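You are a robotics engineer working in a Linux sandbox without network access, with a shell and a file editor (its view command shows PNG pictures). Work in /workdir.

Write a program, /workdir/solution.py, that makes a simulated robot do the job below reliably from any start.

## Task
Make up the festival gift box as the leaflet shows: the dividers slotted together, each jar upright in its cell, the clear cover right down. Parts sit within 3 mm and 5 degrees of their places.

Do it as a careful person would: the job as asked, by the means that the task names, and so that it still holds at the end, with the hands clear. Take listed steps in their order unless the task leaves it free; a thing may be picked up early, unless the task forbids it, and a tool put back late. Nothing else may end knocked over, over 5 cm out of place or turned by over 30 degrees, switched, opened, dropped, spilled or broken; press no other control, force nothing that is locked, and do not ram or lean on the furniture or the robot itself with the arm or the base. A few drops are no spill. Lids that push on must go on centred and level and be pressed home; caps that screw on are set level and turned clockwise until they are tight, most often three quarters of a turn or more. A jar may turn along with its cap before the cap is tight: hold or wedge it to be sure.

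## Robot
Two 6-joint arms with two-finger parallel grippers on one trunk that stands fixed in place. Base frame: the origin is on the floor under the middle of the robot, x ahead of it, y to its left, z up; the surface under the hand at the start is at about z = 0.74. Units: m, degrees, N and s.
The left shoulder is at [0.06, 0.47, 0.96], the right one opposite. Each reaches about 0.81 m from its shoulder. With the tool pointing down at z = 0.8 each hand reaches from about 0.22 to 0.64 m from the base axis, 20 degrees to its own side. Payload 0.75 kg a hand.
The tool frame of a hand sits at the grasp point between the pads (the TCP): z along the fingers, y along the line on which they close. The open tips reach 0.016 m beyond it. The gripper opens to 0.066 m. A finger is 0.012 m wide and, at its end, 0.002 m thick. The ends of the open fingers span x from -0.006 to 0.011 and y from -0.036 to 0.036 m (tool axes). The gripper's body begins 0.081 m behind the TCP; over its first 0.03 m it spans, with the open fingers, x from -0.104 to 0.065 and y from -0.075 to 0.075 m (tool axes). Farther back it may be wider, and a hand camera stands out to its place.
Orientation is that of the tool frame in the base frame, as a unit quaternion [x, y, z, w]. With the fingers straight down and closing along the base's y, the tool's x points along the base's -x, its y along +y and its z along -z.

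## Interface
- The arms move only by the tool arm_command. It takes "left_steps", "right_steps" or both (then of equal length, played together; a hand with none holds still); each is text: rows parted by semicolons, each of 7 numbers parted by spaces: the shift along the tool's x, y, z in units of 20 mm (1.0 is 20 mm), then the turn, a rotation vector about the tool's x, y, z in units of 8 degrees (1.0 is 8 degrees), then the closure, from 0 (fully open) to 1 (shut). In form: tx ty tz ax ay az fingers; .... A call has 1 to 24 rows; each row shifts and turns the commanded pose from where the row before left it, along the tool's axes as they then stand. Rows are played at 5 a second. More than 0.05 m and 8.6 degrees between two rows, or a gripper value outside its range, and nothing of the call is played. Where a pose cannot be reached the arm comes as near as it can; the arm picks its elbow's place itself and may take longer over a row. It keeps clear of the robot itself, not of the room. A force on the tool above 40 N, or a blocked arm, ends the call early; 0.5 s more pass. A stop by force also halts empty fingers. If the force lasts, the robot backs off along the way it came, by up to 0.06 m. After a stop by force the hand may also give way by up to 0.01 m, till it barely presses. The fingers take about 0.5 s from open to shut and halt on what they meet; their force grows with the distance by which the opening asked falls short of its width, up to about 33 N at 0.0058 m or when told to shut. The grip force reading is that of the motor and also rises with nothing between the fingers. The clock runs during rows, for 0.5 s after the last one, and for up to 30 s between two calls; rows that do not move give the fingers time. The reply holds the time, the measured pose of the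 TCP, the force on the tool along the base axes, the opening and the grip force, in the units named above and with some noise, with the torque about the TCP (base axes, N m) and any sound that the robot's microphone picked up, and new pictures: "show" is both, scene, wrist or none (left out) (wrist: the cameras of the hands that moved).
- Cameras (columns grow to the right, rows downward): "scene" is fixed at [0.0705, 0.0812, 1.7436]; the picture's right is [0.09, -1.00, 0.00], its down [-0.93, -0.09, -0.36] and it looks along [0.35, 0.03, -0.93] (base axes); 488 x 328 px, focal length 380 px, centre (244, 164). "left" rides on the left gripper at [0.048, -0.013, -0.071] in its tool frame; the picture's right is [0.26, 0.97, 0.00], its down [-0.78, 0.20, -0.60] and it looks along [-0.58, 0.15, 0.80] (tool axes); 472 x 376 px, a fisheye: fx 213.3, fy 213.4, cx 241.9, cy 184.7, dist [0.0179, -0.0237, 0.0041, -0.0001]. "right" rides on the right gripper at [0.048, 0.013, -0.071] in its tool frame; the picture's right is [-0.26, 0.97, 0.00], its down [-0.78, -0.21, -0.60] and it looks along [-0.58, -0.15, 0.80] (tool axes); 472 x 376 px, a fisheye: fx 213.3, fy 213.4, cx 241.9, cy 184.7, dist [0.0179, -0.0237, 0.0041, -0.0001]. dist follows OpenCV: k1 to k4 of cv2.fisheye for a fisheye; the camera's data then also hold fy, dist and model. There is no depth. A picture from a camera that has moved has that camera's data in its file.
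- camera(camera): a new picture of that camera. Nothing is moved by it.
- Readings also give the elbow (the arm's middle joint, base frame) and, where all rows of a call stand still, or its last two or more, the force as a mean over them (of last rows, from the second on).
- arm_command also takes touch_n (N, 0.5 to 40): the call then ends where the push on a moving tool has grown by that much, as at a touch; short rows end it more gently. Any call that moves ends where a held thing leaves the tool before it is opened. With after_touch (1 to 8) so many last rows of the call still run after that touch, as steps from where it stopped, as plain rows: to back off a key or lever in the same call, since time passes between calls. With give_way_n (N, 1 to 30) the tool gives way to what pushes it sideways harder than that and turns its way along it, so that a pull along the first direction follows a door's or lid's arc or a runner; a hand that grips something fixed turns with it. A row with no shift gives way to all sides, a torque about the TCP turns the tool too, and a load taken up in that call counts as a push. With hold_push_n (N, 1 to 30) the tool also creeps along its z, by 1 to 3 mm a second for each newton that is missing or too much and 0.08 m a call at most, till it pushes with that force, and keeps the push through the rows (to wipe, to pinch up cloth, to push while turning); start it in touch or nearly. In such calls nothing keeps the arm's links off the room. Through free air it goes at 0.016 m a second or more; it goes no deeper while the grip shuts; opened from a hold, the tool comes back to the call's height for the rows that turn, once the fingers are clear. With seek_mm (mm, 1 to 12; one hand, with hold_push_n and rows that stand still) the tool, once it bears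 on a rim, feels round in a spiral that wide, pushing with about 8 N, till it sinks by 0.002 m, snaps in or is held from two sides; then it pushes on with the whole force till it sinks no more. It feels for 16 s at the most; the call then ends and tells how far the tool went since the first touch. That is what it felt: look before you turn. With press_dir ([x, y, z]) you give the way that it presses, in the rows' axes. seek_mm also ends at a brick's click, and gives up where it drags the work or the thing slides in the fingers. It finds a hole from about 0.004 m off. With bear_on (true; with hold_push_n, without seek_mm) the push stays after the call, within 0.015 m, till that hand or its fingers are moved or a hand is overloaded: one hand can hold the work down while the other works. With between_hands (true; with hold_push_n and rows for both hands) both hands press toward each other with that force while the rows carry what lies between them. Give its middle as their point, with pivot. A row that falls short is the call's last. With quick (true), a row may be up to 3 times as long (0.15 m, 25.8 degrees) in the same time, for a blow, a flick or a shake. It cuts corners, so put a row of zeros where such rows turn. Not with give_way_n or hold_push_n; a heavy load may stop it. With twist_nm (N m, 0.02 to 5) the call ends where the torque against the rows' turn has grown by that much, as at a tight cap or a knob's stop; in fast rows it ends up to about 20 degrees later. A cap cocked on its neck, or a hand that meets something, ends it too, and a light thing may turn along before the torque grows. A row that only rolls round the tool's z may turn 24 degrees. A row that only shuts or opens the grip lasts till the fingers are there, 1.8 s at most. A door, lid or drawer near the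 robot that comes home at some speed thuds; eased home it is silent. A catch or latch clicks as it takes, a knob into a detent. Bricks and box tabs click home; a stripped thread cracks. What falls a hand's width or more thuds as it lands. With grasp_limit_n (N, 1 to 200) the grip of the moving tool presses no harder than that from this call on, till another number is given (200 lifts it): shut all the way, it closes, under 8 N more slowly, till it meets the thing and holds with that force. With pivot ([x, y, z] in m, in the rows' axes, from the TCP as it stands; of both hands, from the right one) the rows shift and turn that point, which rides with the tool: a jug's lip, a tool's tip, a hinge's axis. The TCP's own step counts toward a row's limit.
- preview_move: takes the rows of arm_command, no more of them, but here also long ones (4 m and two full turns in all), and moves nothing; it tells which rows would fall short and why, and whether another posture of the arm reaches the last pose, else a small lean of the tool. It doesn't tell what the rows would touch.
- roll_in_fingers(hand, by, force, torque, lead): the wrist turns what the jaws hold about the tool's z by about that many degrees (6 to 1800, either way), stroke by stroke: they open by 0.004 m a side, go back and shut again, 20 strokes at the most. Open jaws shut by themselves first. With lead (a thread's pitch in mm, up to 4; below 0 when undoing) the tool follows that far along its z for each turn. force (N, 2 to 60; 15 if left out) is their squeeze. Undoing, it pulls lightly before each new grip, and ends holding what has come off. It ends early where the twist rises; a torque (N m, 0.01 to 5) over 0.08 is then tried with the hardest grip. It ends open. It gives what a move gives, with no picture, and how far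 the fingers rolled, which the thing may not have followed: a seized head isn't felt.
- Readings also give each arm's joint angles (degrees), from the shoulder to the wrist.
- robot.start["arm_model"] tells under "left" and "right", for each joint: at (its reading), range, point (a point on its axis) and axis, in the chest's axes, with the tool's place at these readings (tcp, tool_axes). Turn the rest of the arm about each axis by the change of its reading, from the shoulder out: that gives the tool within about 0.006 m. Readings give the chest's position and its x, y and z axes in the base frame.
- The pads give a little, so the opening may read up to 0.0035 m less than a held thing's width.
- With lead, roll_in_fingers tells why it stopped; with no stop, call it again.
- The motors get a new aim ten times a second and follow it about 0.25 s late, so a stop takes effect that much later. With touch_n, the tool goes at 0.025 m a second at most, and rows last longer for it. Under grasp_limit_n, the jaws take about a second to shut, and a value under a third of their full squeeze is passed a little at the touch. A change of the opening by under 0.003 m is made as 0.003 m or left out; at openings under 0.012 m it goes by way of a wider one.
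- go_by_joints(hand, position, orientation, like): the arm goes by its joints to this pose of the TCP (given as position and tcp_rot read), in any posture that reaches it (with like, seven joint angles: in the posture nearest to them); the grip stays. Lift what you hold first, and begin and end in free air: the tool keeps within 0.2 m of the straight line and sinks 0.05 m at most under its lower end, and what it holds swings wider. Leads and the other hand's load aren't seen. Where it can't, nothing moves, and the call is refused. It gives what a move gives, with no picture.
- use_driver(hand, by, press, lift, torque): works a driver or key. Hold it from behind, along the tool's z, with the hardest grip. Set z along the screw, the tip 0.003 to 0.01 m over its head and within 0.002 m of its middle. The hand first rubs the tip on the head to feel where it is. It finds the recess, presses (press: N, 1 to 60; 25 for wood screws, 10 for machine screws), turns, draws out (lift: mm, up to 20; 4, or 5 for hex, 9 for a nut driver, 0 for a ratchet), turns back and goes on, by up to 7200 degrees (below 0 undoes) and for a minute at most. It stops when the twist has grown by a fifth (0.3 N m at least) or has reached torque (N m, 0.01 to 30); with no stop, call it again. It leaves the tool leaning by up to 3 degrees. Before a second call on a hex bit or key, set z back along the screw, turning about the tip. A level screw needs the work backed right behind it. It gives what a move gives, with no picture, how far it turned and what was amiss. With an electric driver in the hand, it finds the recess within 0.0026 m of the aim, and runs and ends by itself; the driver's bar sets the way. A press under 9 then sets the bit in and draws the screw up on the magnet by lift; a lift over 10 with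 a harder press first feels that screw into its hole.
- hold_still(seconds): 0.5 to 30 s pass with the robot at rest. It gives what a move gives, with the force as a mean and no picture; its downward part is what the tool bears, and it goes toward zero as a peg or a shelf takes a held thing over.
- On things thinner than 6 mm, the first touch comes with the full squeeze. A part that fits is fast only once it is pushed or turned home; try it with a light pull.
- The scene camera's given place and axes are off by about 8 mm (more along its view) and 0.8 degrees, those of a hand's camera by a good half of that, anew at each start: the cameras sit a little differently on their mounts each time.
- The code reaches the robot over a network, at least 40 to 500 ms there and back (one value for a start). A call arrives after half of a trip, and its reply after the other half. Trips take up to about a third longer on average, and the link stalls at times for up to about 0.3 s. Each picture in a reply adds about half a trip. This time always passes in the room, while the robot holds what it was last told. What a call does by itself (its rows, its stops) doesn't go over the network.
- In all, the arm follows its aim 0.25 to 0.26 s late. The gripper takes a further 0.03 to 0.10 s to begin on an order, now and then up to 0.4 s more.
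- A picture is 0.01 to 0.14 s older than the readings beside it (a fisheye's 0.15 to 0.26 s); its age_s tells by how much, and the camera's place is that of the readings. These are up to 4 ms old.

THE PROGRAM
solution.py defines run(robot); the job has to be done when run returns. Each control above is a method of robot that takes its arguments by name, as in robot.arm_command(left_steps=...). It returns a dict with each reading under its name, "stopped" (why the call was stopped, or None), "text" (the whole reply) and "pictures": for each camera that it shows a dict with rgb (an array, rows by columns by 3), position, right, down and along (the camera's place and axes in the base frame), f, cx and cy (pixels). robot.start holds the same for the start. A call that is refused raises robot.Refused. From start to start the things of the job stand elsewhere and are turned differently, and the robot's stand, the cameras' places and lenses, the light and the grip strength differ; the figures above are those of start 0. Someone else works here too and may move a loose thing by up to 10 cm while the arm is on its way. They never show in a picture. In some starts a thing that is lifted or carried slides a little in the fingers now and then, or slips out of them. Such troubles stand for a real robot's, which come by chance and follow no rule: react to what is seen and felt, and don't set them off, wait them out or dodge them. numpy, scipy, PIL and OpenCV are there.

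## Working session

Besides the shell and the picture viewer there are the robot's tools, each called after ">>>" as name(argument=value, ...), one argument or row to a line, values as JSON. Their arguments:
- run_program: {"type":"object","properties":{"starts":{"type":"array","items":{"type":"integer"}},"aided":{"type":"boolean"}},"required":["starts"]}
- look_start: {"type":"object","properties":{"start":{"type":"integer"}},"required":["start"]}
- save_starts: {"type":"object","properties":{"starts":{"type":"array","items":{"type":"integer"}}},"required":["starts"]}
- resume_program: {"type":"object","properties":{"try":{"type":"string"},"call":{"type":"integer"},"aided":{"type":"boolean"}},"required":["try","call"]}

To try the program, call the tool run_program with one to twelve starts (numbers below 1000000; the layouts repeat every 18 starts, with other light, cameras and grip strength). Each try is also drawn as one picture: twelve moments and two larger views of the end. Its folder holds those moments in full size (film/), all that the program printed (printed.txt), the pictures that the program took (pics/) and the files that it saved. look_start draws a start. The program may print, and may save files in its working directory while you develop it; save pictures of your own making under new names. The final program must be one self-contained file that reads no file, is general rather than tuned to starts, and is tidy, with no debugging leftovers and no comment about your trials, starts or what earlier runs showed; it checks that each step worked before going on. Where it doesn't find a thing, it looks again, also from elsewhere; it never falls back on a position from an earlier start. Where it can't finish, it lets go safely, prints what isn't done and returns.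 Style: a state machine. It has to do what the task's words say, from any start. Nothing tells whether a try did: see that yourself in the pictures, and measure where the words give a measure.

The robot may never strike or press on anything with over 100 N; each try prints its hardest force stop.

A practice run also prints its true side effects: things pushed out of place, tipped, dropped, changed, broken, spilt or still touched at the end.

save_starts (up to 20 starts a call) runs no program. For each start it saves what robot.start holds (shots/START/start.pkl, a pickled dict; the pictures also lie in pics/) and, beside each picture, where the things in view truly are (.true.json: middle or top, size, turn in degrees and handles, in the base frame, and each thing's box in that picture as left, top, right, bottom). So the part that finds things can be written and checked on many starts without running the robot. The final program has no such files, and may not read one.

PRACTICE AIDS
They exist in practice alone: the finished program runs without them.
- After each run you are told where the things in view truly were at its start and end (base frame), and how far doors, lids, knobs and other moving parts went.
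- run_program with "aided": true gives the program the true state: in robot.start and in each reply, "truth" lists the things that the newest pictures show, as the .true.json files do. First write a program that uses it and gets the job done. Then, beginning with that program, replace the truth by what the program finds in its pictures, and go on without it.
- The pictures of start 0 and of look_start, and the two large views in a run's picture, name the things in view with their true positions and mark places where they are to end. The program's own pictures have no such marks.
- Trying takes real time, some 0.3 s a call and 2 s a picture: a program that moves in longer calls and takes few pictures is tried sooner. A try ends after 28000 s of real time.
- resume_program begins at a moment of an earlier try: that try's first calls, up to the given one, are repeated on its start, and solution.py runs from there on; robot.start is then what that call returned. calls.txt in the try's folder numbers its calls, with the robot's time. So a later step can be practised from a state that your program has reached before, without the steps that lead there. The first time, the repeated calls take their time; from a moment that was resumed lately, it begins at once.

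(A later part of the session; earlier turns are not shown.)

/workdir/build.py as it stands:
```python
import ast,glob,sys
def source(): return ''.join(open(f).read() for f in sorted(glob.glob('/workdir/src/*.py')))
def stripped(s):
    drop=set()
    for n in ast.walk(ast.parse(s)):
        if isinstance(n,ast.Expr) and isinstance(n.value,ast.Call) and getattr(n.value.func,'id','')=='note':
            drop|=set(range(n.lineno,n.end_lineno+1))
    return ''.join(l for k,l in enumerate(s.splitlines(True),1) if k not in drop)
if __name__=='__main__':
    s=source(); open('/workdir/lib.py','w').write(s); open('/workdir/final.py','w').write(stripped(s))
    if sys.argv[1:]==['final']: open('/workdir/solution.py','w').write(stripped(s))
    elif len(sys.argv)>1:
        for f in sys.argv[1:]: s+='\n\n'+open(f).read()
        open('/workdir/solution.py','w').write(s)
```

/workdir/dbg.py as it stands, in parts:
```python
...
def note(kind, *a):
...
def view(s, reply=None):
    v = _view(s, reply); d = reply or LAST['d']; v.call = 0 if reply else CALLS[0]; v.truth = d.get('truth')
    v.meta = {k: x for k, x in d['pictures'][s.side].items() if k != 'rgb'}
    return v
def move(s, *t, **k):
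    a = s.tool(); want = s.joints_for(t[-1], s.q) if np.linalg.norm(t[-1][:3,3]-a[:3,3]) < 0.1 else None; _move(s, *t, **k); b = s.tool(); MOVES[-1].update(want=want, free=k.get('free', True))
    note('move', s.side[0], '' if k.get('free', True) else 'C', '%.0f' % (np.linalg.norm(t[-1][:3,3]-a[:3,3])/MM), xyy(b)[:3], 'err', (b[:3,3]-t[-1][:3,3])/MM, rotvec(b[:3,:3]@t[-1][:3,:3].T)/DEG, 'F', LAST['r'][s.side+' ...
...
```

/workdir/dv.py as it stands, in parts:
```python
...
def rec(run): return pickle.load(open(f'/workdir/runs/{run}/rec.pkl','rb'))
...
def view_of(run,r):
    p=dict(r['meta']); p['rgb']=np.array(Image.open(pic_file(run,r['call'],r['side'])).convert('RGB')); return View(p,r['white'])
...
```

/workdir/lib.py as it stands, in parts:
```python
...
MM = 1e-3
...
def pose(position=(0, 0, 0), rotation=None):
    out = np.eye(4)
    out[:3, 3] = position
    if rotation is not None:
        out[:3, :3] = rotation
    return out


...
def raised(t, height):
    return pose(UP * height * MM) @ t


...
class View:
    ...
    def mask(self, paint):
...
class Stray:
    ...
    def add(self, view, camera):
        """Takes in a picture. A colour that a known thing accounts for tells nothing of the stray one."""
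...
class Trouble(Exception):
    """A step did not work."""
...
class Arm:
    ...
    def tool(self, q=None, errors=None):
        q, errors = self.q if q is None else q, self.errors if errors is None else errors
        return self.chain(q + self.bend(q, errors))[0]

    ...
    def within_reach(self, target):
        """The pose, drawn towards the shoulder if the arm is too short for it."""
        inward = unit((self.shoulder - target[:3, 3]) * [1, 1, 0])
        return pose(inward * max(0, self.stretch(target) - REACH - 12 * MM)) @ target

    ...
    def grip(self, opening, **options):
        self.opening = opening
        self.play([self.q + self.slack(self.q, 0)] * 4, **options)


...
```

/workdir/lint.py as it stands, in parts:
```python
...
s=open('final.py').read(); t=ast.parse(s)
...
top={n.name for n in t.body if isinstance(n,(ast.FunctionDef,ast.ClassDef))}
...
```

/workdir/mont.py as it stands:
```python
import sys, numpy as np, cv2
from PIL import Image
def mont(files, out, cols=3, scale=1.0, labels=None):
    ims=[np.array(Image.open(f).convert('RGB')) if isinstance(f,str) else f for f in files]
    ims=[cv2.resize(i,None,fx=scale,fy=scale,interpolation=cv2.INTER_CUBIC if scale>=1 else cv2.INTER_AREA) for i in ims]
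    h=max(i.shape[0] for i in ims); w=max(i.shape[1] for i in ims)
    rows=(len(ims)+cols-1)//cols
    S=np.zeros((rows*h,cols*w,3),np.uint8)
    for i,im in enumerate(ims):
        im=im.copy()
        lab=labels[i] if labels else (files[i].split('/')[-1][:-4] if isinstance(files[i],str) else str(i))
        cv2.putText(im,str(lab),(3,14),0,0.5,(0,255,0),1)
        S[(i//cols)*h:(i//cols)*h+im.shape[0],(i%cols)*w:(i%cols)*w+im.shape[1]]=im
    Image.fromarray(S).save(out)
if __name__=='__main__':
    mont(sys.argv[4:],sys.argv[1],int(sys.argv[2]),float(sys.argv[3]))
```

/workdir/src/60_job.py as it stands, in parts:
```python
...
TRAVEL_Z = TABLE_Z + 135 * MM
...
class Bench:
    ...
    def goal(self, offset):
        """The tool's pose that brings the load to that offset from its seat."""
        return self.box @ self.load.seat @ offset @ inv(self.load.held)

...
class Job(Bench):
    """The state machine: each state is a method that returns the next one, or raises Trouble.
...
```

```bash
cd /workdir && cat > test_ddrop3.py <<'E'
DONE = set()
_carry, _find = Job.carry_divider, Job.find_divider
def carry_divider(s):
    load = s.load; arm = load.arm; n = load.number
    if n in DONE: return _carry(s)
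    DONE.add(n)
    rng = np.random.RandomState(int(abs(s.start['left_ft_force'][0] * 1000 + s.box[0, 3] * 1e5)) + n)
    share = rng.uniform(0.15, 1.3)
    a = arm.tool(); top = arm.within_reach(raised(a, (TRAVEL_Z - a[2, 3]) / MM + load.lift))
    t = pose(a[:3, 3] + min(share, 1) * (top[:3, 3] - a[:3, 3]) + max(0, share - 1) * np.r_[(s.goal(pose()) - a)[:2, 3], 0], a[:3, :3])
    arm.move(arm.within_reach(t)); arm.grip(6); arm.robot.hold_still(seconds=1.0)
    v = arm.view()
    note('DDROP', n, round(share, 2), [(t['centre'], t['yaw'], t['tilt']) for t in v.truth if 'card' in t['name'] and abs(t['centre'][2] - 0.764) + t['tilt'] > 0.0005 and abs(t['centre'][2] - 0.759) + t['tilt'] > 0.0005])
    arm.grip(0); raise Trouble('test drop')
def find_divider(s):
    try: return _find(s)
    except Missing as e:
        note('TROUBLE', str(e)); print(e); return None
Job.carry_divider, Job.find_divider = carry_divider, find_divider
Job.fetch_jar = lambda s: None
Job.undone = lambda s: [] if len(s.seated) == 4 else ["dividers"]
E
python3 build.py dbg.py test_ddrop3.py && python3 lint.py
```

```text
unused local search_board _before
unused local masks view
undefined []
```

>>> run_program(
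  starts=[0,1,2,3,4,5,6,7,8,9,10,11],
  aided=true,
)

```text
start 0: the program ran to its end; ended at 709 s after 368 calls; force stops 0; side effects: none; picture: runs/044_start0/film.png
truly, at the start (base frame, m): gift box middle [0.461, 0.048, 0.757], turned -90.0 degrees; card divider middle [0.281, -0.218, 0.764], turned -90.0 degrees; card divider middle [0.316, -0.218, 0.764], turned -90.0 degrees; card divider middle [0.351, -0.218, 0.764], turned -90.0 degrees; card divider middle [0.386, -0.218, 0.764], turned -90.0 degrees; aloo sev jar middle [0.392, 0.283, 0.77], turned -109.0 degrees; ratlami sev jar middle [0.453, 0.357, 0.77], turned -72.0 degrees; aloo sev jar middle [0.317, 0.344, 0.77], turned -85.0 degrees; ratlami sev jar middle [0.331, 0.209, 0.77], turned -98.0 degrees; gathiya jar middle [0.466, 0.222, 0.77], turned -61.0 degrees; ratlami sev jar middle [0.459, 0.29, 0.77], turned -74.0 degrees; aloo sev jar middle [0.324, 0.277, 0.77], turned -87.0 degrees; ratlami sev jar middle [0.398, 0.215, 0.77], turned -100.0 degrees; aloo sev jar middle [0.385, 0.351, 0.77], turned -63.0 degrees; clear cover middle [0.514, -0.223, 0.789], turned -173.0 degrees; divider board middle [0.431, -0.218, 0.749], turned -90.0 degrees
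truly, at the end (base frame, m): gift box middle [0.361, 0.045, 0.757], turned -82.0 degrees; card divider middle [0.357, 0.071, 0.759], turned -172.0 degrees; card divider middle [0.365, 0.018, 0.759], turned -172.0 degrees; card divider middle [0.335, 0.041, 0.759], turned -82.0 degrees; card divider middle [0.387, 0.048, 0.759], turned -82.0 degrees; aloo sev jar middle [0.392, 0.283, 0.77], turned -109.0 degrees; ratlami sev jar middle [0.453, 0.357, 0.77], turned -72.0 degrees; aloo sev jar middle [0.317, 0.344, 0.77], turned -85.0 degrees; ratlami sev jar middle [0.331, 0.209, 0.77], turned -98.0 degrees; gathiya jar middle [0.466, 0.222, 0.77], turned -61.0 degrees; ratlami sev jar middle [0.459, 0.29, 0.77], turned -74.0 degrees; aloo sev jar middle [0.324, 0.277, 0.77], turned -87.0 degrees; ratlami sev jar middle [0.398, 0.215, 0.77], turned -100.0 degrees; aloo sev jar middle [0.385, 0.351, 0.77], turned -63.0 degrees; clear cover middle [0.517, -0.224, 0.789], turned -173.0 degrees; jar tray middle [0.392, 0.283, 0.746], turned -84.0 degrees
Setback: test drop
Setback: test drop
Setback: test drop
Setback: the divider was not right down
Setback: test drop
The gift box is made up.
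real 909 cpu 78

start 1: the program ran to its end; ended at 137 s after 58 calls; force stops 0; side effects: none; picture: runs/044_start1/film.png
truly, at the start (base frame, m): gift box middle [0.469, 0.044, 0.757], turned -90.0 degrees; card divider middle [0.285, -0.179, 0.764], turned -103.0 degrees; card divider middle [0.319, -0.186, 0.764], turned -103.0 degrees; card divider middle [0.353, -0.194, 0.764], turned -103.0 degrees; card divider middle [0.387, -0.202, 0.764], turned -103.0 degrees; aloo sev jar middle [0.421, 0.275, 0.77], turned -115.0 degrees; ratlami sev jar middle [0.489, 0.344, 0.77], turned -78.0 degrees; aloo sev jar middle [0.353, 0.343, 0.77], turned -91.0 degrees; ratlami sev jar middle [0.353, 0.207, 0.77], turned -104.0 degrees; gathiya jar middle [0.489, 0.208, 0.77], turned -67.0 degrees; ratlami sev jar middle [0.489, 0.276, 0.77], turned -80.0 degrees; aloo sev jar middle [0.353, 0.275, 0.77], turned -93.0 degrees; ratlami sev jar middle [0.421, 0.207, 0.77], turned -106.0 degrees; aloo sev jar middle [0.421, 0.343, 0.77], turned -69.0 degrees; clear cover middle [0.502, -0.228, 0.789], turned -103.0 degrees; jar tray middle [0.421, 0.275, 0.746], turned -90.0 degrees
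truly, at the end (base frame, m): gift box middle [0.351, 0.04, 0.757], turned -84.0 degrees; card divider middle [0.273, -0.133, 0.754], turned -112.0 degrees; card divider middle [0.319, -0.187, 0.764], turned -103.0 degrees; card divider middle [0.353, -0.194, 0.764], turned -103.0 degrees; card divider middle [0.387, -0.202, 0.764], turned -103.0 degrees; aloo sev jar middle [0.421, 0.275, 0.77], turned -115.0 degrees; ratlami sev jar middle [0.489, 0.344, 0.77], turned -78.0 degrees; aloo sev jar middle [0.353, 0.343, 0.77], turned -91.0 degrees; ratlami sev jar middle [0.353, 0.207, 0.77], turned -104.0 degrees; gathiya jar middle [0.489, 0.208, 0.77], turned -67.0 degrees; ratlami sev jar middle [0.489, 0.276, 0.77], turned -80.0 degrees; aloo sev jar middle [0.353, 0.275, 0.77], turned -93.0 degrees; ratlami sev jar middle [0.421, 0.207, 0.77], turned -106.0 degrees; aloo sev jar middle [0.421, 0.343, 0.77], turned -69.0 degrees; clear cover middle [0.502, -0.228, 0.789], turned -103.0 degrees; divider board middle [0.431, -0.212, 0.749], turned -103.0 degrees
Setback: test drop
a divider has fallen flat
Not done: dividers
real 166 cpu 20

start 2: the program ran to its end; ended at 322 s after 139 calls; force stops 0; side effects: none; picture: runs/044_start2/film.png
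truly, at the start (base frame, m): gift box middle [0.484, 0.145, 0.757], turned 1.0 degrees; card divider middle [0.278, -0.116, 0.764], turned -89.0 degrees; card divider middle [0.313, -0.116, 0.764], turned -89.0 degrees; card divider middle [0.348, -0.115, 0.764], turned -89.0 degrees; card divider middle [0.383, -0.115, 0.764], turned -89.0 degrees; aloo sev jar middle [0.402, 0.383, 0.77], turned -114.0 degrees; ratlami sev jar middle [0.469, 0.453, 0.77], turned -77.0 degrees; aloo sev jar middle [0.333, 0.45, 0.77], turned -90.0 degrees; ratlami sev jar middle [0.336, 0.314, 0.77], turned -103.0 degrees; gathiya jar middle [0.472, 0.317, 0.77], turned -66.0 degrees; ratlami sev jar middle [0.47, 0.385, 0.77], turned -79.0 degrees; aloo sev jar middle [0.334, 0.382, 0.77], turned -92.0 degrees; ratlami sev jar middle [0.404, 0.315, 0.77], turned -105.0 degrees; aloo sev jar middle [0.401, 0.451, 0.77], turned -68.0 degrees; clear cover middle [0.519, -0.199, 0.788], turned -169.0 degrees; divider board middle [0.428, -0.114, 0.749], turned -89.0 degrees
truly, at the end (base frame, m): gift box middle [0.348, 0.097, 0.757], turned 0.0 degrees; card divider middle [0.287, -0.083, 0.76], turned -88.0 degrees; card divider middle [0.347, 0.123, 0.759], turned 0.0 degrees; card divider middle [0.339, -0.114, 0.764], turned -88.0 degrees; card divider middle [0.374, -0.113, 0.764], turned -88.0 degrees; aloo sev jar middle [0.402, 0.383, 0.77], turned -114.0 degrees; ratlami sev jar middle [0.469, 0.453, 0.77], turned -77.0 degrees; aloo sev jar middle [0.333, 0.45, 0.77], turned -90.0 degrees; ratlami sev jar middle [0.336, 0.314, 0.77], turned -103.0 degrees; gathiya jar middle [0.472, 0.317, 0.77], turned -66.0 degrees; ratlami sev jar middle [0.47, 0.385, 0.77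], turned -79.0 degrees; aloo sev jar middle [0.334, 0.382, 0.77], turned -92.0 degrees; ratlami sev jar middle [0.404, 0.315, 0.77], turned -105.0 degrees; aloo sev jar middle [0.401, 0.451, 0.77], turned -68.0 degrees; clear cover middle [0.515, -0.197, 0.788], turned -169.0 degrees; divider board middle [0.42, -0.112, 0.749], turned -88.0 degrees
Setback: test drop
Setback: the grip missed
Setback: a thing is not where it was
Setback: a thing is not where it was
a divider has fallen flat
Not done: dividers
real 417 cpu 47

start 3: the program ran to its end; ended at 405 s after 139 calls; force stops 0; side effects: none; picture: runs/044_start3/film.png
truly, at the start (base frame, m): gift box middle [0.463, 0.083, 0.757], turned -92.0 degrees; card divider middle [0.283, -0.185, 0.764], turned -82.0 degrees; card divider middle [0.318, -0.18, 0.764], turned -82.0 degrees; card divider middle [0.353, -0.175, 0.764], turned -82.0 degrees; card divider middle [0.387, -0.171, 0.764], turned -82.0 degrees; aloo sev jar middle [0.389, 0.345, 0.77], turned -106.0 degrees; ratlami sev jar middle [0.445, 0.423, 0.77], turned -69.0 degrees; aloo sev jar middle [0.311, 0.401, 0.77], turned -82.0 degrees; ratlami sev jar middle [0.333, 0.267, 0.77], turned -95.0 degrees; gathiya jar middle [0.467, 0.289, 0.77], turned -58.0 degrees; ratlami sev jar middle [0.456, 0.356, 0.77], turned -71.0 degrees; aloo sev jar middle [0.322, 0.334, 0.77], turned -84.0 degrees; ratlami sev jar middle [0.4, 0.278, 0.77], turned -97.0 degrees; aloo sev jar middle [0.378, 0.412, 0.77], turned -60.0 degrees; clear cover middle [0.504, -0.154, 0.789], turned -82.0 degrees; divider board middle [0.432, -0.164, 0.749], turned -82.0 degrees
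truly, at the end (base frame, m): gift box middle [0.348, 0.051, 0.757], turned -82.0 degrees; card divider middle [0.282, -0.184, 0.764], turned -82.0 degrees; card divider middle [0.318, -0.18, 0.764], turned -82.0 degrees; card divider middle [0.353, -0.175, 0.764], turned -82.0 degrees; card divider middle [0.387, -0.171, 0.764], turned -82.0 degrees; aloo sev jar middle [0.389, 0.345, 0.77], turned -106.0 degrees; ratlami sev jar middle [0.445, 0.423, 0.77], turned -69.0 degrees; aloo sev jar middle [0.311, 0.401, 0.77], turned -82.0 degrees; ratlami sev jar middle [0.333, 0.267, 0.77], turned -95.0 degrees; gathiya jar middle [0.467, 0.289, 0.77], turned -58.0 degrees; ratlami sev jar middle [0.456, 0.356, 0.77], turned -71.0 degrees; aloo sev jar middle [0.322, 0.334, 0.77], turned -84.0 degrees; ratlami sev jar middle [0.4, 0.278, 0.77], turned -97.0 degrees; aloo sev jar middle [0.378, 0.412, 0.77], turned -60.0 degrees; clear cover middle [0.504, -0.154, 0.789], turned -82.0 degrees; divider board middle [0.432, -0.164, 0.749], turned -82.0 degrees
Setback: test drop
cannot find a divider
Not done: dividers
real 491 cpu 113

start 4: the program ran to its end; ended at 256 s after 126 calls; force stops 0; side effects: none; picture: runs/044_start4/film.png
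truly, at the start (base frame, m): gift box middle [0.474, 0.037, 0.757], turned -169.0 degrees; card divider middle [0.281, -0.219, 0.764], turned -91.0 degrees; card divider middle [0.316, -0.22, 0.764], turned -91.0 degrees; card divider middle [0.351, -0.221, 0.764], turned -91.0 degrees; card divider middle [0.386, -0.222, 0.764], turned -91.0 degrees; aloo sev jar middle [0.382, 0.282, 0.77], turned -117.0 degrees; ratlami sev jar middle [0.452, 0.347, 0.77], turned -80.0 degrees; aloo sev jar middle [0.316, 0.352, 0.77], turned -93.0 degrees; ratlami sev jar middle [0.311, 0.217, 0.77], turned -106.0 degrees; gathiya jar middle [0.447, 0.211, 0.77], turned -69.0 degrees; ratlami sev jar middle [0.45, 0.279, 0.77], turned -82.0 degrees; aloo sev jar middle [0.314, 0.284, 0.77], turned -95.0 degrees; ratlami sev jar middle [0.379, 0.214, 0.77], turned -108.0 degrees; aloo sev jar middle [0.384, 0.35, 0.77], turned -71.0 degrees; clear cover middle [0.504, -0.225, 0.789], turned -91.0 degrees; jar tray middle [0.382, 0.282, 0.746], turned -92.0 degrees
truly, at the end (base frame, m): gift box middle [0.354, 0.039, 0.757], turned -178.0 degrees; card divider middle [0.354, 0.066, 0.759], turned -179.0 degrees; card divider middle [0.329, -0.222, 0.757], turned -91.0 degrees; card divider middle [0.351, -0.221, 0.764], turned -91.0 degrees; card divider middle [0.386, -0.222, 0.764], turned -91.0 degrees; aloo sev jar middle [0.382, 0.282, 0.77], turned -117.0 degrees; ratlami sev jar middle [0.452, 0.347, 0.77], turned -80.0 degrees; aloo sev jar middle [0.316, 0.352, 0.77], turned -93.0 degrees; ratlami sev jar middle [0.311, 0.217, 0.77], turned -106.0 degrees; gathiya jar middle [0.447, 0.211, 0.77], turned -69.0 degrees; ratlami sev jar middle [0.45, 0.279, 0.77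], turned -82.0 degrees; aloo sev jar middle [0.314, 0.284, 0.77], turned -95.0 degrees; ratlami sev jar middle [0.379, 0.214, 0.77], turned -108.0 degrees; aloo sev jar middle [0.384, 0.35, 0.77], turned -71.0 degrees; clear cover middle [0.504, -0.225, 0.789], turned -91.0 degrees; divider board middle [0.431, -0.223, 0.749], turned -91.0 degrees
Setback: test drop
Setback: test drop
a divider has fallen flat
Not done: dividers
real 338 cpu 32

start 5: the program ran to its end; ended at 566 s after 239 calls; force stops 0; side effects: none; picture: runs/044_start5/film.png
truly, at the start (base frame, m): gift box middle [0.544, 0.041, 0.757], turned -20.0 degrees; card divider middle [0.33, -0.202, 0.764], turned -90.0 degrees; card divider middle [0.365, -0.202, 0.764], turned -90.0 degrees; card divider middle [0.4, -0.202, 0.764], turned -90.0 degrees; card divider middle [0.435, -0.203, 0.764], turned -90.0 degrees; aloo sev jar middle [0.452, 0.296, 0.77], turned -118.0 degrees; ratlami sev jar middle [0.524, 0.36, 0.77], turned -81.0 degrees; aloo sev jar middle [0.388, 0.368, 0.77], turned -94.0 degrees; ratlami sev jar middle [0.366, 0.241, 0.77], turned -7.0 degrees; gathiya jar middle [0.516, 0.224, 0.77], turned -70.0 degrees; ratlami sev jar middle [0.52, 0.292, 0.77], turned -83.0 degrees; aloo sev jar middle [0.384, 0.3, 0.77], turned -96.0 degrees; ratlami sev jar middle [0.448, 0.228, 0.77], turned -109.0 degrees; aloo sev jar middle [0.456, 0.364, 0.77], turned -72.0 degrees; clear cover middle [0.571, -0.201, 0.789], turned -176.0 degrees; jar tray middle [0.452, 0.296, 0.746], turned -93.0 degrees
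truly, at the end (base frame, m): gift box middle [0.411, 0.037, 0.757], turned 6.0 degrees; card divider middle [0.409, 0.063, 0.759], turned -174.0 degrees; card divider middle [0.365, -0.201, 0.764], turned -90.0 degrees; card divider middle [0.401, -0.202, 0.764], turned -90.0 degrees; card divider middle [0.437, -0.202, 0.764], turned -90.0 degrees; aloo sev jar middle [0.452, 0.296, 0.77], turned -118.0 degrees; ratlami sev jar middle [0.524, 0.36, 0.77], turned -81.0 degrees; aloo sev jar middle [0.388, 0.368, 0.77], turned -94.0 degrees; ratlami sev jar middle [0.366, 0.241, 0.77], turned -7.0 degrees; gathiya jar middle [0.516, 0.224, 0.77], turned -70.0 degrees; ratlami sev jar middle [0.52, 0.292, 0.77], turned -83.0 degrees; aloo sev jar middle [0.384, 0.3, 0.77], turned -96.0 degrees; ratlami sev jar middle [0.448, 0.228, 0.77], turned -109.0 degrees; aloo sev jar middle [0.456, 0.364, 0.77], turned -72.0 degrees; clear cover middle [0.572, -0.2, 0.789], turned -176.0 degrees; divider board middle [0.481, -0.203, 0.749], turned -90.0 degrees
Setback: test drop
Setback: test drop
Setback: a thing is not where it was
Setback: a thing is not where it was
Setback: a thing is not where it was
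cannot find a divider
Not done: dividers
real 670 cpu 134

start 6: the program ran to its end; ended at 329 s after 117 calls; force stops 0; side effects: none; picture: runs/044_start6/film.png
truly, at the start (base frame, m): gift box middle [0.498, 0.037, 0.757], turned -17.0 degrees; card divider middle [0.284, -0.246, 0.764], turned -89.0 degrees; card divider middle [0.319, -0.245, 0.764], turned -89.0 degrees; card divider middle [0.354, -0.245, 0.764], turned -89.0 degrees; card divider middle [0.389, -0.244, 0.764], turned -89.0 degrees; aloo sev jar middle [0.426, 0.3, 0.77], turned -115.0 degrees; ratlami sev jar middle [0.494, 0.368, 0.77], turned -78.0 degrees; aloo sev jar middle [0.358, 0.368, 0.77], turned -91.0 degrees; ratlami sev jar middle [0.358, 0.232, 0.77], turned -104.0 degrees; gathiya jar middle [0.494, 0.232, 0.77], turned -67.0 degrees; ratlami sev jar middle [0.494, 0.3, 0.77], turned -80.0 degrees; aloo sev jar middle [0.358, 0.3, 0.77], turned -93.0 degrees; ratlami sev jar middle [0.426, 0.232, 0.77], turned -106.0 degrees; aloo sev jar middle [0.426, 0.368, 0.77], turned -69.0 degrees; clear cover middle [0.507, -0.243, 0.789], turned -89.0 degrees; divider board middle [0.434, -0.244, 0.749], turned -89.0 degrees
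truly, at the end (base frame, m): gift box middle [0.357, 0.041, 0.757], turned 0.0 degrees; card divider middle [0.282, -0.245, 0.764], turned -89.0 degrees; card divider middle [0.319, -0.245, 0.764], turned -89.0 degrees; card divider middle [0.354, -0.245, 0.764], turned -89.0 degrees; card divider middle [0.389, -0.244, 0.764], turned -89.0 degrees; aloo sev jar middle [0.426, 0.3, 0.77], turned -115.0 degrees; ratlami sev jar middle [0.494, 0.368, 0.77], turned -78.0 degrees; aloo sev jar middle [0.358, 0.368, 0.77], turned -91.0 degrees; ratlami sev jar middle [0.358, 0.232, 0.77], turned -104.0 degrees; gathiya jar middle [0.494, 0.232, 0.77], turned -67.0 degrees; ratlami sev jar middle [0.494, 0.3, 0.77], turned -80.0 degrees; aloo sev jar middle [0.358, 0.3, 0.77], turned -93.0 degrees; ratlami sev jar middle [0.426, 0.232, 0.77], turned -106.0 degrees; aloo sev jar middle [0.426, 0.368, 0.77], turned -69.0 degrees; clear cover middle [0.507, -0.243, 0.789], turned -89.0 degrees; divider board middle [0.434, -0.244, 0.749], turned -89.0 degrees
Setback: test drop
cannot find a divider
Not done: dividers
real 410 cpu 86

start 7: the program ran to its end; ended at 409 s after 146 calls; force stops 0; side effects: none; picture: runs/044_start7/film.png
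truly, at the start (base frame, m): gift box middle [0.461, 0.075, 0.757], turned -86.0 degrees; card divider middle [0.263, -0.179, 0.764], turned -86.0 degrees; card divider middle [0.298, -0.176, 0.764], turned -86.0 degrees; card divider middle [0.333, -0.174, 0.764], turned -86.0 degrees; card divider middle [0.368, -0.172, 0.764], turned -86.0 degrees; aloo sev jar middle [0.402, 0.327, 0.77], turned -113.0 degrees; ratlami sev jar middle [0.467, 0.397, 0.77], turned -76.0 degrees; aloo sev jar middle [0.331, 0.392, 0.77], turned -89.0 degrees; ratlami sev jar middle [0.337, 0.256, 0.77], turned -102.0 degrees; gathiya jar middle [0.473, 0.261, 0.77], turned -65.0 degrees; ratlami sev jar middle [0.47, 0.329, 0.77], turned -78.0 degrees; aloo sev jar middle [0.334, 0.324, 0.77], turned -91.0 degrees; ratlami sev jar middle [0.405, 0.259, 0.77], turned -104.0 degrees; aloo sev jar middle [0.399, 0.394, 0.77], turned -67.0 degrees; clear cover middle [0.493, -0.25, 0.789], turned 87.0 degrees; jar tray middle [0.402, 0.327, 0.746], turned -88.0 degrees
truly, at the end (base frame, m): gift box middle [0.341, 0.046, 0.757], turned -83.0 degrees; card divider middle [0.261, -0.178, 0.764], turned -86.0 degrees; card divider middle [0.298, -0.176, 0.764], turned -86.0 degrees; card divider middle [0.333, -0.174, 0.764], turned -86.0 degrees; card divider middle [0.368, -0.172, 0.764], turned -86.0 degrees; aloo sev jar middle [0.402, 0.327, 0.77], turned -113.0 degrees; ratlami sev jar middle [0.467, 0.397, 0.77], turned -76.0 degrees; aloo sev jar middle [0.331, 0.392, 0.77], turned -89.0 degrees; ratlami sev jar middle [0.337, 0.256, 0.77], turned -102.0 degrees; gathiya jar middle [0.473, 0.261, 0.77], turned -65.0 degrees; ratlami sev jar middle [0.47, 0.329, 0.77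], turned -78.0 degrees; aloo sev jar middle [0.334, 0.324, 0.77], turned -91.0 degrees; ratlami sev jar middle [0.405, 0.259, 0.77], turned -104.0 degrees; aloo sev jar middle [0.399, 0.394, 0.77], turned -67.0 degrees; clear cover middle [0.493, -0.25, 0.789], turned 87.0 degrees; divider board middle [0.413, -0.169, 0.749], turned -86.0 degrees
Setback: test drop
cannot find a divider
Not done: dividers
real 488 cpu 116

start 8: the program ran to its end; ended at 692 s after 318 calls; force stops 0; side effects: none; picture: runs/044_start8/film.png
truly, at the start (base frame, m): gift box middle [0.488, 0.042, 0.757], turned 26.0 degrees; card divider middle [0.283, -0.218, 0.764], turned -89.0 degrees; card divider middle [0.318, -0.217, 0.764], turned -89.0 degrees; card divider middle [0.353, -0.216, 0.764], turned -89.0 degrees; card divider middle [0.388, -0.215, 0.764], turned -89.0 degrees; aloo sev jar middle [0.426, 0.3, 0.77], turned -115.0 degrees; ratlami sev jar middle [0.494, 0.368, 0.77], turned -78.0 degrees; aloo sev jar middle [0.358, 0.368, 0.77], turned -91.0 degrees; ratlami sev jar middle [0.35, 0.232, 0.77], turned -134.0 degrees; gathiya jar middle [0.494, 0.232, 0.77], turned -67.0 degrees; ratlami sev jar middle [0.494, 0.3, 0.77], turned -80.0 degrees; aloo sev jar middle [0.358, 0.3, 0.77], turned -93.0 degrees; ratlami sev jar middle [0.426, 0.232, 0.77], turned -106.0 degrees; aloo sev jar middle [0.426, 0.368, 0.77], turned -69.0 degrees; clear cover middle [0.506, -0.212, 0.789], turned -89.0 degrees; jar tray middle [0.426, 0.3, 0.746], turned -90.0 degrees
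truly, at the end (base frame, m): 
Setback: test drop
Setback: test drop
Setback: test drop
Setback: test drop
The gift box is made up.
real 859 cpu 74

start 9: the program ran to its end; ended at 813 s after 383 calls; force stops 0; side effects: none; picture: runs/044_start9/film.png
truly, at the start (base frame, m): gift box middle [0.533, 0.061, 0.757], turned -85.0 degrees; card divider middle [0.336, -0.229, 0.764], turned -81.0 degrees; card divider middle [0.37, -0.224, 0.764], turned -81.0 degrees; card divider middle [0.405, -0.218, 0.764], turned -81.0 degrees; card divider middle [0.44, -0.213, 0.764], turned -81.0 degrees; aloo sev jar middle [0.438, 0.299, 0.77], turned -109.0 degrees; ratlami sev jar middle [0.499, 0.374, 0.77], turned -72.0 degrees; aloo sev jar middle [0.363, 0.36, 0.77], turned -85.0 degrees; ratlami sev jar middle [0.378, 0.225, 0.77], turned -98.0 degrees; gathiya jar middle [0.513, 0.239, 0.77], turned -61.0 degrees; ratlami sev jar middle [0.506, 0.306, 0.77], turned -74.0 degrees; aloo sev jar middle [0.37, 0.292, 0.77], turned -87.0 degrees; ratlami sev jar middle [0.445, 0.232, 0.77], turned -100.0 degrees; aloo sev jar middle [0.431, 0.367, 0.77], turned -63.0 degrees; clear cover middle [0.556, -0.195, 0.789], turned -81.0 degrees; divider board middle [0.484, -0.206, 0.749], turned -81.0 degrees
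truly, at the end (base frame, m): gift box middle [0.413, 0.048, 0.757], turned -76.0 degrees; card divider middle [0.407, 0.074, 0.759], turned -166.0 degrees; card divider middle [0.419, 0.022, 0.759], turned -166.0 degrees; card divider middle [0.438, 0.054, 0.759], turned -76.0 degrees; card divider middle [0.387, 0.042, 0.759], turned -76.0 degrees; aloo sev jar middle [0.438, 0.299, 0.77], turned -109.0 degrees; ratlami sev jar middle [0.499, 0.374, 0.77], turned -72.0 degrees; aloo sev jar middle [0.363, 0.36, 0.77], turned -85.0 degrees; ratlami sev jar middle [0.378, 0.225, 0.77], turned -98.0 degrees; gathiya jar middle [0.513, 0.239, 0.77], turned -61.0 degrees; ratlami sev jar middle [0.506, 0.306, 0.77], turned -74.0 degrees; aloo sev jar middle [0.37, 0.292, 0.77], turned -87.0 degrees; ratlami sev jar middle [0.445, 0.232, 0.77], turned -100.0 degrees; aloo sev jar middle [0.431, 0.367, 0.77], turned -63.0 degrees; clear cover middle [0.564, -0.191, 0.789], turned -80.0 degrees; jar tray middle [0.438, 0.299, 0.746], turned -84.0 degrees
Setback: test drop
Setback: test drop
Setback: test drop
Setback: a thing is not where it was
Setback: a thing is not where it was
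Setback: test drop
Setback: a thing is not where it was
The gift box is made up.
real 981 cpu 109

start 10: the program ran to its end; ended at 597 s after 312 calls; force stops 0; side effects: none; picture: runs/044_start10/film.png
truly, at the start (base frame, m): gift box middle [0.47, 0.041, 0.757], turned -81.0 degrees; card divider middle [0.278, -0.239, 0.764], turned -96.0 degrees; card divider middle [0.312, -0.243, 0.764], turned -96.0 degrees; card divider middle [0.347, -0.246, 0.764], turned -96.0 degrees; card divider middle [0.382, -0.25, 0.764], turned -96.0 degrees; aloo sev jar middle [0.386, 0.286, 0.77], turned -112.0 degrees; ratlami sev jar middle [0.45, 0.357, 0.77], turned -75.0 degrees; aloo sev jar middle [0.314, 0.35, 0.77], turned -88.0 degrees; ratlami sev jar middle [0.321, 0.214, 0.77], turned -101.0 degrees; gathiya jar middle [0.457, 0.221, 0.77], turned -64.0 degrees; ratlami sev jar middle [0.454, 0.289, 0.77], turned -77.0 degrees; aloo sev jar middle [0.318, 0.282, 0.77], turned -90.0 degrees; ratlami sev jar middle [0.389, 0.218, 0.77], turned -103.0 degrees; aloo sev jar middle [0.382, 0.353, 0.77], turned -66.0 degrees; clear cover middle [0.516, -0.245, 0.789], turned 77.0 degrees; jar tray middle [0.386, 0.286, 0.746], turned -87.0 degrees
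truly, at the end (base frame, m): 
Setback: test drop
Setback: test drop
Setback: test drop
Setback: test drop
The gift box is made up.
real 772 cpu 79

start 11: the program ran to its end; ended at 149 s after 59 calls; force stops 0; side effects: none; picture: runs/044_start11/film.png
truly, at the start (base frame, m): gift box middle [0.538, 0.042, 0.757], turned -92.0 degrees; card divider middle [0.327, -0.183, 0.764], turned -98.0 degrees; card divider middle [0.362, -0.188, 0.764], turned -98.0 degrees; card divider middle [0.397, -0.193, 0.764], turned -98.0 degrees; card divider middle [0.431, -0.198, 0.764], turned -98.0 degrees; aloo sev jar middle [0.444, 0.299, 0.77], turned -112.0 degrees; ratlami sev jar middle [0.508, 0.371, 0.77], turned -75.0 degrees; aloo sev jar middle [0.372, 0.364, 0.77], turned -88.0 degrees; ratlami sev jar middle [0.379, 0.228, 0.77], turned -101.0 degrees; gathiya jar middle [0.515, 0.235, 0.77], turned -64.0 degrees; ratlami sev jar middle [0.512, 0.303, 0.77], turned -77.0 degrees; aloo sev jar middle [0.376, 0.296, 0.77], turned -90.0 degrees; ratlami sev jar middle [0.447, 0.231, 0.77], turned -103.0 degrees; aloo sev jar middle [0.44, 0.367, 0.77], turned -66.0 degrees; clear cover middle [0.569, -0.27, 0.788], turned -16.0 degrees; jar tray middle [0.444, 0.299, 0.746], turned -87.0 degrees
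truly, at the end (base frame, m): gift box middle [0.393, 0.05, 0.757], turned -83.0 degrees; card divider middle [0.291, -0.181, 0.741], turned -98.0 degrees; card divider middle [0.362, -0.188, 0.764], turned -98.0 degrees; card divider middle [0.396, -0.193, 0.764], turned -98.0 degrees; card divider middle [0.431, -0.198, 0.764], turned -98.0 degrees; aloo sev jar middle [0.444, 0.299, 0.77], turned -112.0 degrees; ratlami sev jar middle [0.508, 0.371, 0.77], turned -75.0 degrees; aloo sev jar middle [0.372, 0.364, 0.77], turned -88.0 degrees; ratlami sev jar middle [0.379, 0.228, 0.77], turned -101.0 degrees; gathiya jar middle [0.515, 0.235, 0.77], turned -64.0 degrees; ratlami sev jar middle [0.512, 0.303, 0.77], turned -77.0 degrees; aloo sev jar middle [0.376, 0.296, 0.77], turned -90.0 degrees; ratlami sev jar middle [0.447, 0.231, 0.77], turned -103.0 degrees; aloo sev jar middle [0.44, 0.367, 0.77], turned -66.0 degrees; clear cover middle [0.569, -0.27, 0.788], turned -16.0 degrees; divider board middle [0.476, -0.205, 0.749], turned -98.0 degrees
Setback: test drop
a divider has fallen flat
Not done: dividers
real 174 cpu 19
```

```bash
cd /workdir; for k in 0 1 2 3 4 5 6 7 8 9 10 11; do echo "== $k"; grep -E "DDROP|fallen gold|TROUBLE" runs/044_start$k/log.txt | grep -v "test drop" | sed 's/  */ /g' | cut -c1-130 | head -12; done
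```

```text
== 0
45 103 DDROP 0 0.5 [([0.281, -0.221, 0.768], -90.0, 3), ([0.351, -0.218, 0.764], -90.0, 180), ([0.386, -0.218, 0.764], -90.0, 180)
61 141 fallen gold 0.64 [ 274.25 -222.66 769.29] [0.01 0.04 1. ]
119 241 DDROP 1 0.87 [([0.314, -0.225, 0.769], -90.0, 9), ([0.351, -0.218, 0.764], -90.0, 180), ([0.386, -0.218, 0.764], -90.0, 18
135 279 fallen gold 0.66 [ 305.54 -226.84 772.02] [-0.19 0.08 0.98]
188 369 DDROP 2 1.21 [([0.351, -0.171, 0.77], -90.0, 175), ([0.385, -0.218, 0.764], -90.0, 180)]
204 407 fallen gold 0.82 [ 345.15 -175.08 770.79] [-0.02 0.06 -1. ]
258 509 TROUBLE the divider was not right down
306 586 DDROP 3 1.14 [([0.335, 0.042, 0.759], -82.0, 179), ([0.388, -0.191, 0.769], -91.0, 171)]
322 625 fallen gold 0.84 [ 381.98 -196.54 768.8 ] [-0.11 0.06 -0.99]
== 1
42 98 DDROP 0 1.17 [([0.273, -0.133, 0.754], -112.0, 117), ([0.353, -0.194, 0.764], -103.0, 180), ([0.387, -0.202, 0.764], -103.0,
58 137 fallen gold 0.63 [ 274.97 -129.11 754.53] [ 0.8 -0.35 0.49]
58 137 TROUBLE a divider has fallen flat
== 2
40 95 DDROP 0 1.19 [([0.298, -0.082, 0.762], -89.0, 80), ([0.314, -0.116, 0.764], -89.0, 8), ([0.348, -0.115, 0.764], -89.0, 180),
57 139 fallen gold 0.83 [294.36 -87.8 764.02] [-0.02 0.01 1. ]
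66 166 TROUBLE the grip missed
115 258 TROUBLE a thing is not where it was
121 272 TROUBLE a thing is not where it was
132 298 fallen gold 0.65 [285.95 -87.12 763.95] [0.99 0.03 0.14]
139 322 fallen gold 0.59 [286.29 -85.97 762.54] [0.99 0.03 0.16]
139 322 TROUBLE a divider has fallen flat
== 3
41 92 DDROP 0 0.21 [([0.282, -0.184, 0.764], -82.0, 4), ([0.353, -0.175, 0.764], -82.0, 180), ([0.387, -0.171, 0.764], -82.0, 180)
58 132 fallen gold 0.43 [ 282.87 -190.33 768.58] [-0.17 -0.02 0.98]
65 154 fallen gold 0.33 [ 284.83 -190.82 765.19] [-0.13 -0.05 0.99]
72 178 fallen gold 0.51 [ 280.99 -189.17 764.53] [0.21 0.09 0.97]
79 200 fallen gold 0.24 [ 284.62 -190.34 763.69] [-0.06 -0.02 1. ]
87 228 fallen gold 0.37 [ 286.3 -191.26 763.13] [-0.06 -0.01 1. ]
95 255 fallen gold 0.31 [ 285.87 -188.94 763.6 ] [-0.09 -0.03 1. ]
102 280 fallen gold -0.18 [234.51 658.75 801.61] [ 0.03 -0.93 0.37]
110 305 fallen gold 0.67 [ 285.54 -166.18 773.24] [ 0.26 -0.11 0.96]
118 332 fallen gold 0.24 [ 285.64 -188.59 762.85] [-0.05 -0.01 1. ]
125 358 fallen gold 0.74 [ 281.7 -194.29 765.43] [0.32 0.02 0.95]
132 380 fallen gold 0.29 [ 283.49 -191.23 767.3 ] [-0.08 -0.01 1. ]
== 4
40 90 DDROP 0 0.84 [([0.281, -0.224, 0.769], -92.0, 3), ([0.351, -0.221, 0.764], -91.0, 180), ([0.386, -0.222, 0.764], -91.0, 180)
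57 129 fallen gold 0.75 [ 281.13 -226.75 768.83] [0.04 0.04 1. ]
110 218 DDROP 1 0.28 [([0.329, -0.222, 0.757], -91.0, 117), ([0.351, -0.221, 0.764], -91.0, 180), ([0.386, -0.222, 0.764], -91.0, 
126 256 fallen gold 0.92 [ 328.47 -226.74 758.66] [ 0.94 -0.02 -0.34]
126 256 TROUBLE a divider has fallen flat
== 5
42 90 DDROP 0 0.52 [([0.331, -0.202, 0.764], -90.0, 8), ([0.4, -0.202, 0.764], -90.0, 180), ([0.435, -0.202, 0.764], -90.0, 180)]
59 126 fallen gold 0.79 [ 328.68 -202.61 765.81] [-0.06 0.01 -1. ]
115 213 DDROP 1 0.94 [([0.365, -0.201, 0.764], -90.0, 8), ([0.401, -0.202, 0.764], -90.0, 180), ([0.437, -0.202, 0.764], -90.0, 17
132 250 fallen gold 0.58 [ 360.94 -202.42 768.09] [-0.29 -0. 0.96]
136 261 TROUBLE a thing is not where it was
142 275 TROUBLE a thing is not where it was
148 288 TROUBLE a thing is not where it was
159 312 fallen gold 0.3 [ 360.82 -200.42 764.79] [-0.03 -0.04 1. ]
166 332 fallen gold 0.31 [ 361.5 -200.36 767.05] [ 0.17 0.03 -0.99]
173 355 fallen gold 0.32 [ 360.18 -204.15 768.31] [-0. -0. 1.]
180 375 fallen gold 0.26 [ 361.3 -203.19 766.01] [-0.09 -0. 1. ]
188 402 fallen gold 0.7 [ 381.35 -218.79 749.96] [ 0.99 -0.01 -0.17]
== 6
44 103 DDROP 0 0.89 [([0.282, -0.245, 0.764], -89.0, 8), ([0.354, -0.245, 0.764], -89.0, 180), ([0.389, -0.244, 0.764], -89.0, 180
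60 142 fallen gold 0.25 [ 279.17 -240.92 765.16] [ 0.13 0. -0.99]
67 164 fallen gold 0.55 [ 275.51 -239.71 763.68] [0.18 0.06 0.98]
74 186 fallen gold 0.23 [ 278.29 -241.31 763.81] [-0.05 0.01 1. ]
81 212 fallen gold 0.23 [ 282.54 -266.19 749.56] [0.97 0.07 0.22]
88 236 fallen gold 0.0 [266.29 108.25 789.87] [ 0.53 -0.65 0.55]
95 258 fallen gold 0.09 [ 283.64 -265.18 747.34] [ 0.91 0. -0.43]
103 284 fallen gold 0.24 [ 226.75 -147.99 766.69] [ 0.4 0.46 -0.79]
110 305 fallen gold 0.62 [ 278.17 -246.45 762. ] [0.2 0.06 0.98]
117 328 fallen gold 0.23 [ 282.44 -243.89 763.28] [-0.04 0.02 1. ]
117 328 TROUBLE cannot find a divider
== 7
42 92 DDROP 0 0.39 [([0.261, -0.178, 0.764], -86.0, 8), ([0.333, -0.174, 0.764], -86.0, 180), ([0.368, -0.172, 0.764], -86.0, 180)
59 129 fallen gold 0.38 [ 266.46 -179.3 759.6 ] [-0.07 -0. 1. ]
66 149 fallen gold 0.28 [ 265.83 -177.14 761.35] [-0.07 -0. 1. ]
73 172 fallen gold 0.48 [ 261.91 -179.53 763.36] [0.15 0.04 0.99]
80 193 fallen gold 0.26 [ 264.28 -179.7 763.47] [0.02 0.01 1. ]
88 221 fallen gold 0.41 [ 264.18 -207.1 749.15] [0.97 0.07 0.23]
96 246 fallen gold 0.24 [ 265.3 -178.08 761.62] [-0.03 -0.01 1. ]
103 272 fallen gold 0.0 [299.03 20.35 762.63] [-0.24 0.04 0.97]
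110 293 fallen gold 0.45 [ 265.43 -145.34 771.28] [ 0.35 -0.23 0.91]
118 318 fallen gold 0.33 [ 264.64 -178.38 762.37] [0.01 0.01 1. ]
125 342 fallen gold 0.71 [ 265.17 -182.17 772.43] [0.17 0.09 0.98]
132 363 fallen gold 0.25 [ 264.92 -180.25 768.56] [ 0.01 0.01 -1. ]
== 8
43 109 DDROP 0 0.66 [([0.282, -0.222, 0.768], -89.0, 9), ([0.353, -0.216, 0.764], -89.0, 180), ([0.388, -0.215, 0.764], -89.0, 180
59 152 fallen gold 0.49 [ 281.51 -222.05 771.86] [-0.16 0.04 0.99]
116 264 DDROP 1 1.14 [([0.321, -0.179, 0.773], -89.0, 1), ([0.353, -0.216, 0.764], -89.0, 180), ([0.388, -0.215, 0.764], -89.0, 18
132 306 fallen gold 0.84 [ 323.48 -181.87 772.93] [-0.03 -0. -1. ]
184 408 DDROP 2 1.04 [([0.354, -0.209, 0.768], -89.0, 171), ([0.387, -0.215, 0.764], -89.0, 180)]
201 451 fallen gold 0.87 [ 355.25 -212.05 770.14] [-0.09 0.04 -1. ]
253 553 DDROP 3 0.36 [([0.335, 0.038, 0.759], -82.0, 180), ([0.39, -0.215, 0.764], -88.0, 178)]
270 597 fallen gold 0.83 [ 391.68 -218.52 769.97] [ 0.06 0.02 -1. ]
== 9
44 105 DDROP 0 0.68 [([0.337, -0.229, 0.764], -81.0, 5), ([0.405, -0.218, 0.764], -81.0, 180), ([0.44, -0.213, 0.764], -81.0, 180)
61 147 fallen gold 0.86 [ 342.59 -230.84 768.77] [-0.04 0. 1. ]
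126 263 DDROP 1 0.35 [([0.374, -0.222, 0.764], -81.0, 8), ([0.408, -0.218, 0.764], -81.0, 176), ([0.443, -0.212, 0.764], -81.0, 17
142 305 fallen gold 0.88 [ 381.23 -224.99 766.88] [-0.02 -0.01 1. ]
196 402 DDROP 2 0.3 [([0.408, -0.218, 0.764], -81.0, 172), ([0.443, -0.212, 0.764], -81.0, 177)]
212 444 fallen gold 0.81 [ 413.73 -221.01 769.56] [-0.31 -0.07 0.95]
216 458 TROUBLE a thing is not where it was
271 560 fallen gold 0.8 [ 413.54 -220.93 769. ] [-0.3 -0.05 0.95]
278 579 TROUBLE a thing is not where it was
289 608 fallen gold 0.81 [ 413.3 -219.97 769.31] [-0.32 -0.06 0.95]
301 636 DDROP 3 0.55 [([0.409, -0.216, 0.764], -81.0, 180), ([0.384, 0.044, 0.759], -77.0, 180)]
317 676 fallen gold 0.84 [ 416.57 -218.31 766.75] [ 0.13 0.02 -0.99]
== 10
40 93 DDROP 0 0.61 [([0.345, -0.246, 0.764], -96.0, 175), ([0.38, -0.25, 0.764], -96.0, 176)]
56 130 fallen gold 0.51 [ 271.73 -238.22 763.26] [-0.06 -0.01 1. ]
112 225 DDROP 1 0.27 [([0.309, -0.245, 0.768], -96.0, 9), ([0.345, -0.246, 0.764], -96.0, 175), ([0.38, -0.25, 0.764], -96.0, 176)
129 264 fallen gold 0.58 [ 300.83 -245.88 772.73] [-0.16 0.08 0.98]
182 352 DDROP 2 0.19 [([0.346, -0.246, 0.764], -96.0, 174), ([0.378, -0.25, 0.764], -96.0, 175)]
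198 391 fallen gold 0.84 [ 339.24 -248.62 767.83] [ 0.01 0.01 -1. ]
251 481 DDROP 3 0.57 [([0.314, 0.038, 0.759], -88.0, 180), ([0.381, -0.249, 0.764], -96.0, 173)]
268 520 fallen gold 0.83 [ 377.21 -251.19 762.92] [-0.02 0.01 -1. ]
== 11
43 106 DDROP 0 0.69 [([0.291, -0.181, 0.741], -98.0, 90), ([0.396, -0.193, 0.764], -98.0, 180), ([0.431, -0.198, 0.764], -98.0, 18
59 148 fallen gold 0.61 [ 292.63 -179.9 740.82] [ 0.99 -0.14 -0.05]
59 148 TROUBLE a divider has fallen flat
```

```bash
cd /workdir && cat > c4.py <<'E'
from dv import *
ims=[]
for st,last in ((3,58),(6,60),(7,59),(5,159)):
    r=f'044_start{st}'
    calls=[int(l.split()[0]) for l in open(f'runs/{r}/calls.txt') if 'camera' in l]
    c=[x for x in calls if x<=last][-3:]
    R=rec(r)
    for k in c:
        e=[e for e in R if e['call']==k][0]; v=view_of(r,e)
        im=v.rgb.astype(np.uint8).copy(); m=v.mask('gold')
        ims.append(np.hstack([im,np.dstack([m*255]*3).astype(np.uint8)//2+im//3])[20:260])
mont(ims,'v/a.png',2,0.85)
E
python3 c4.py
```

```text
(no output)
```

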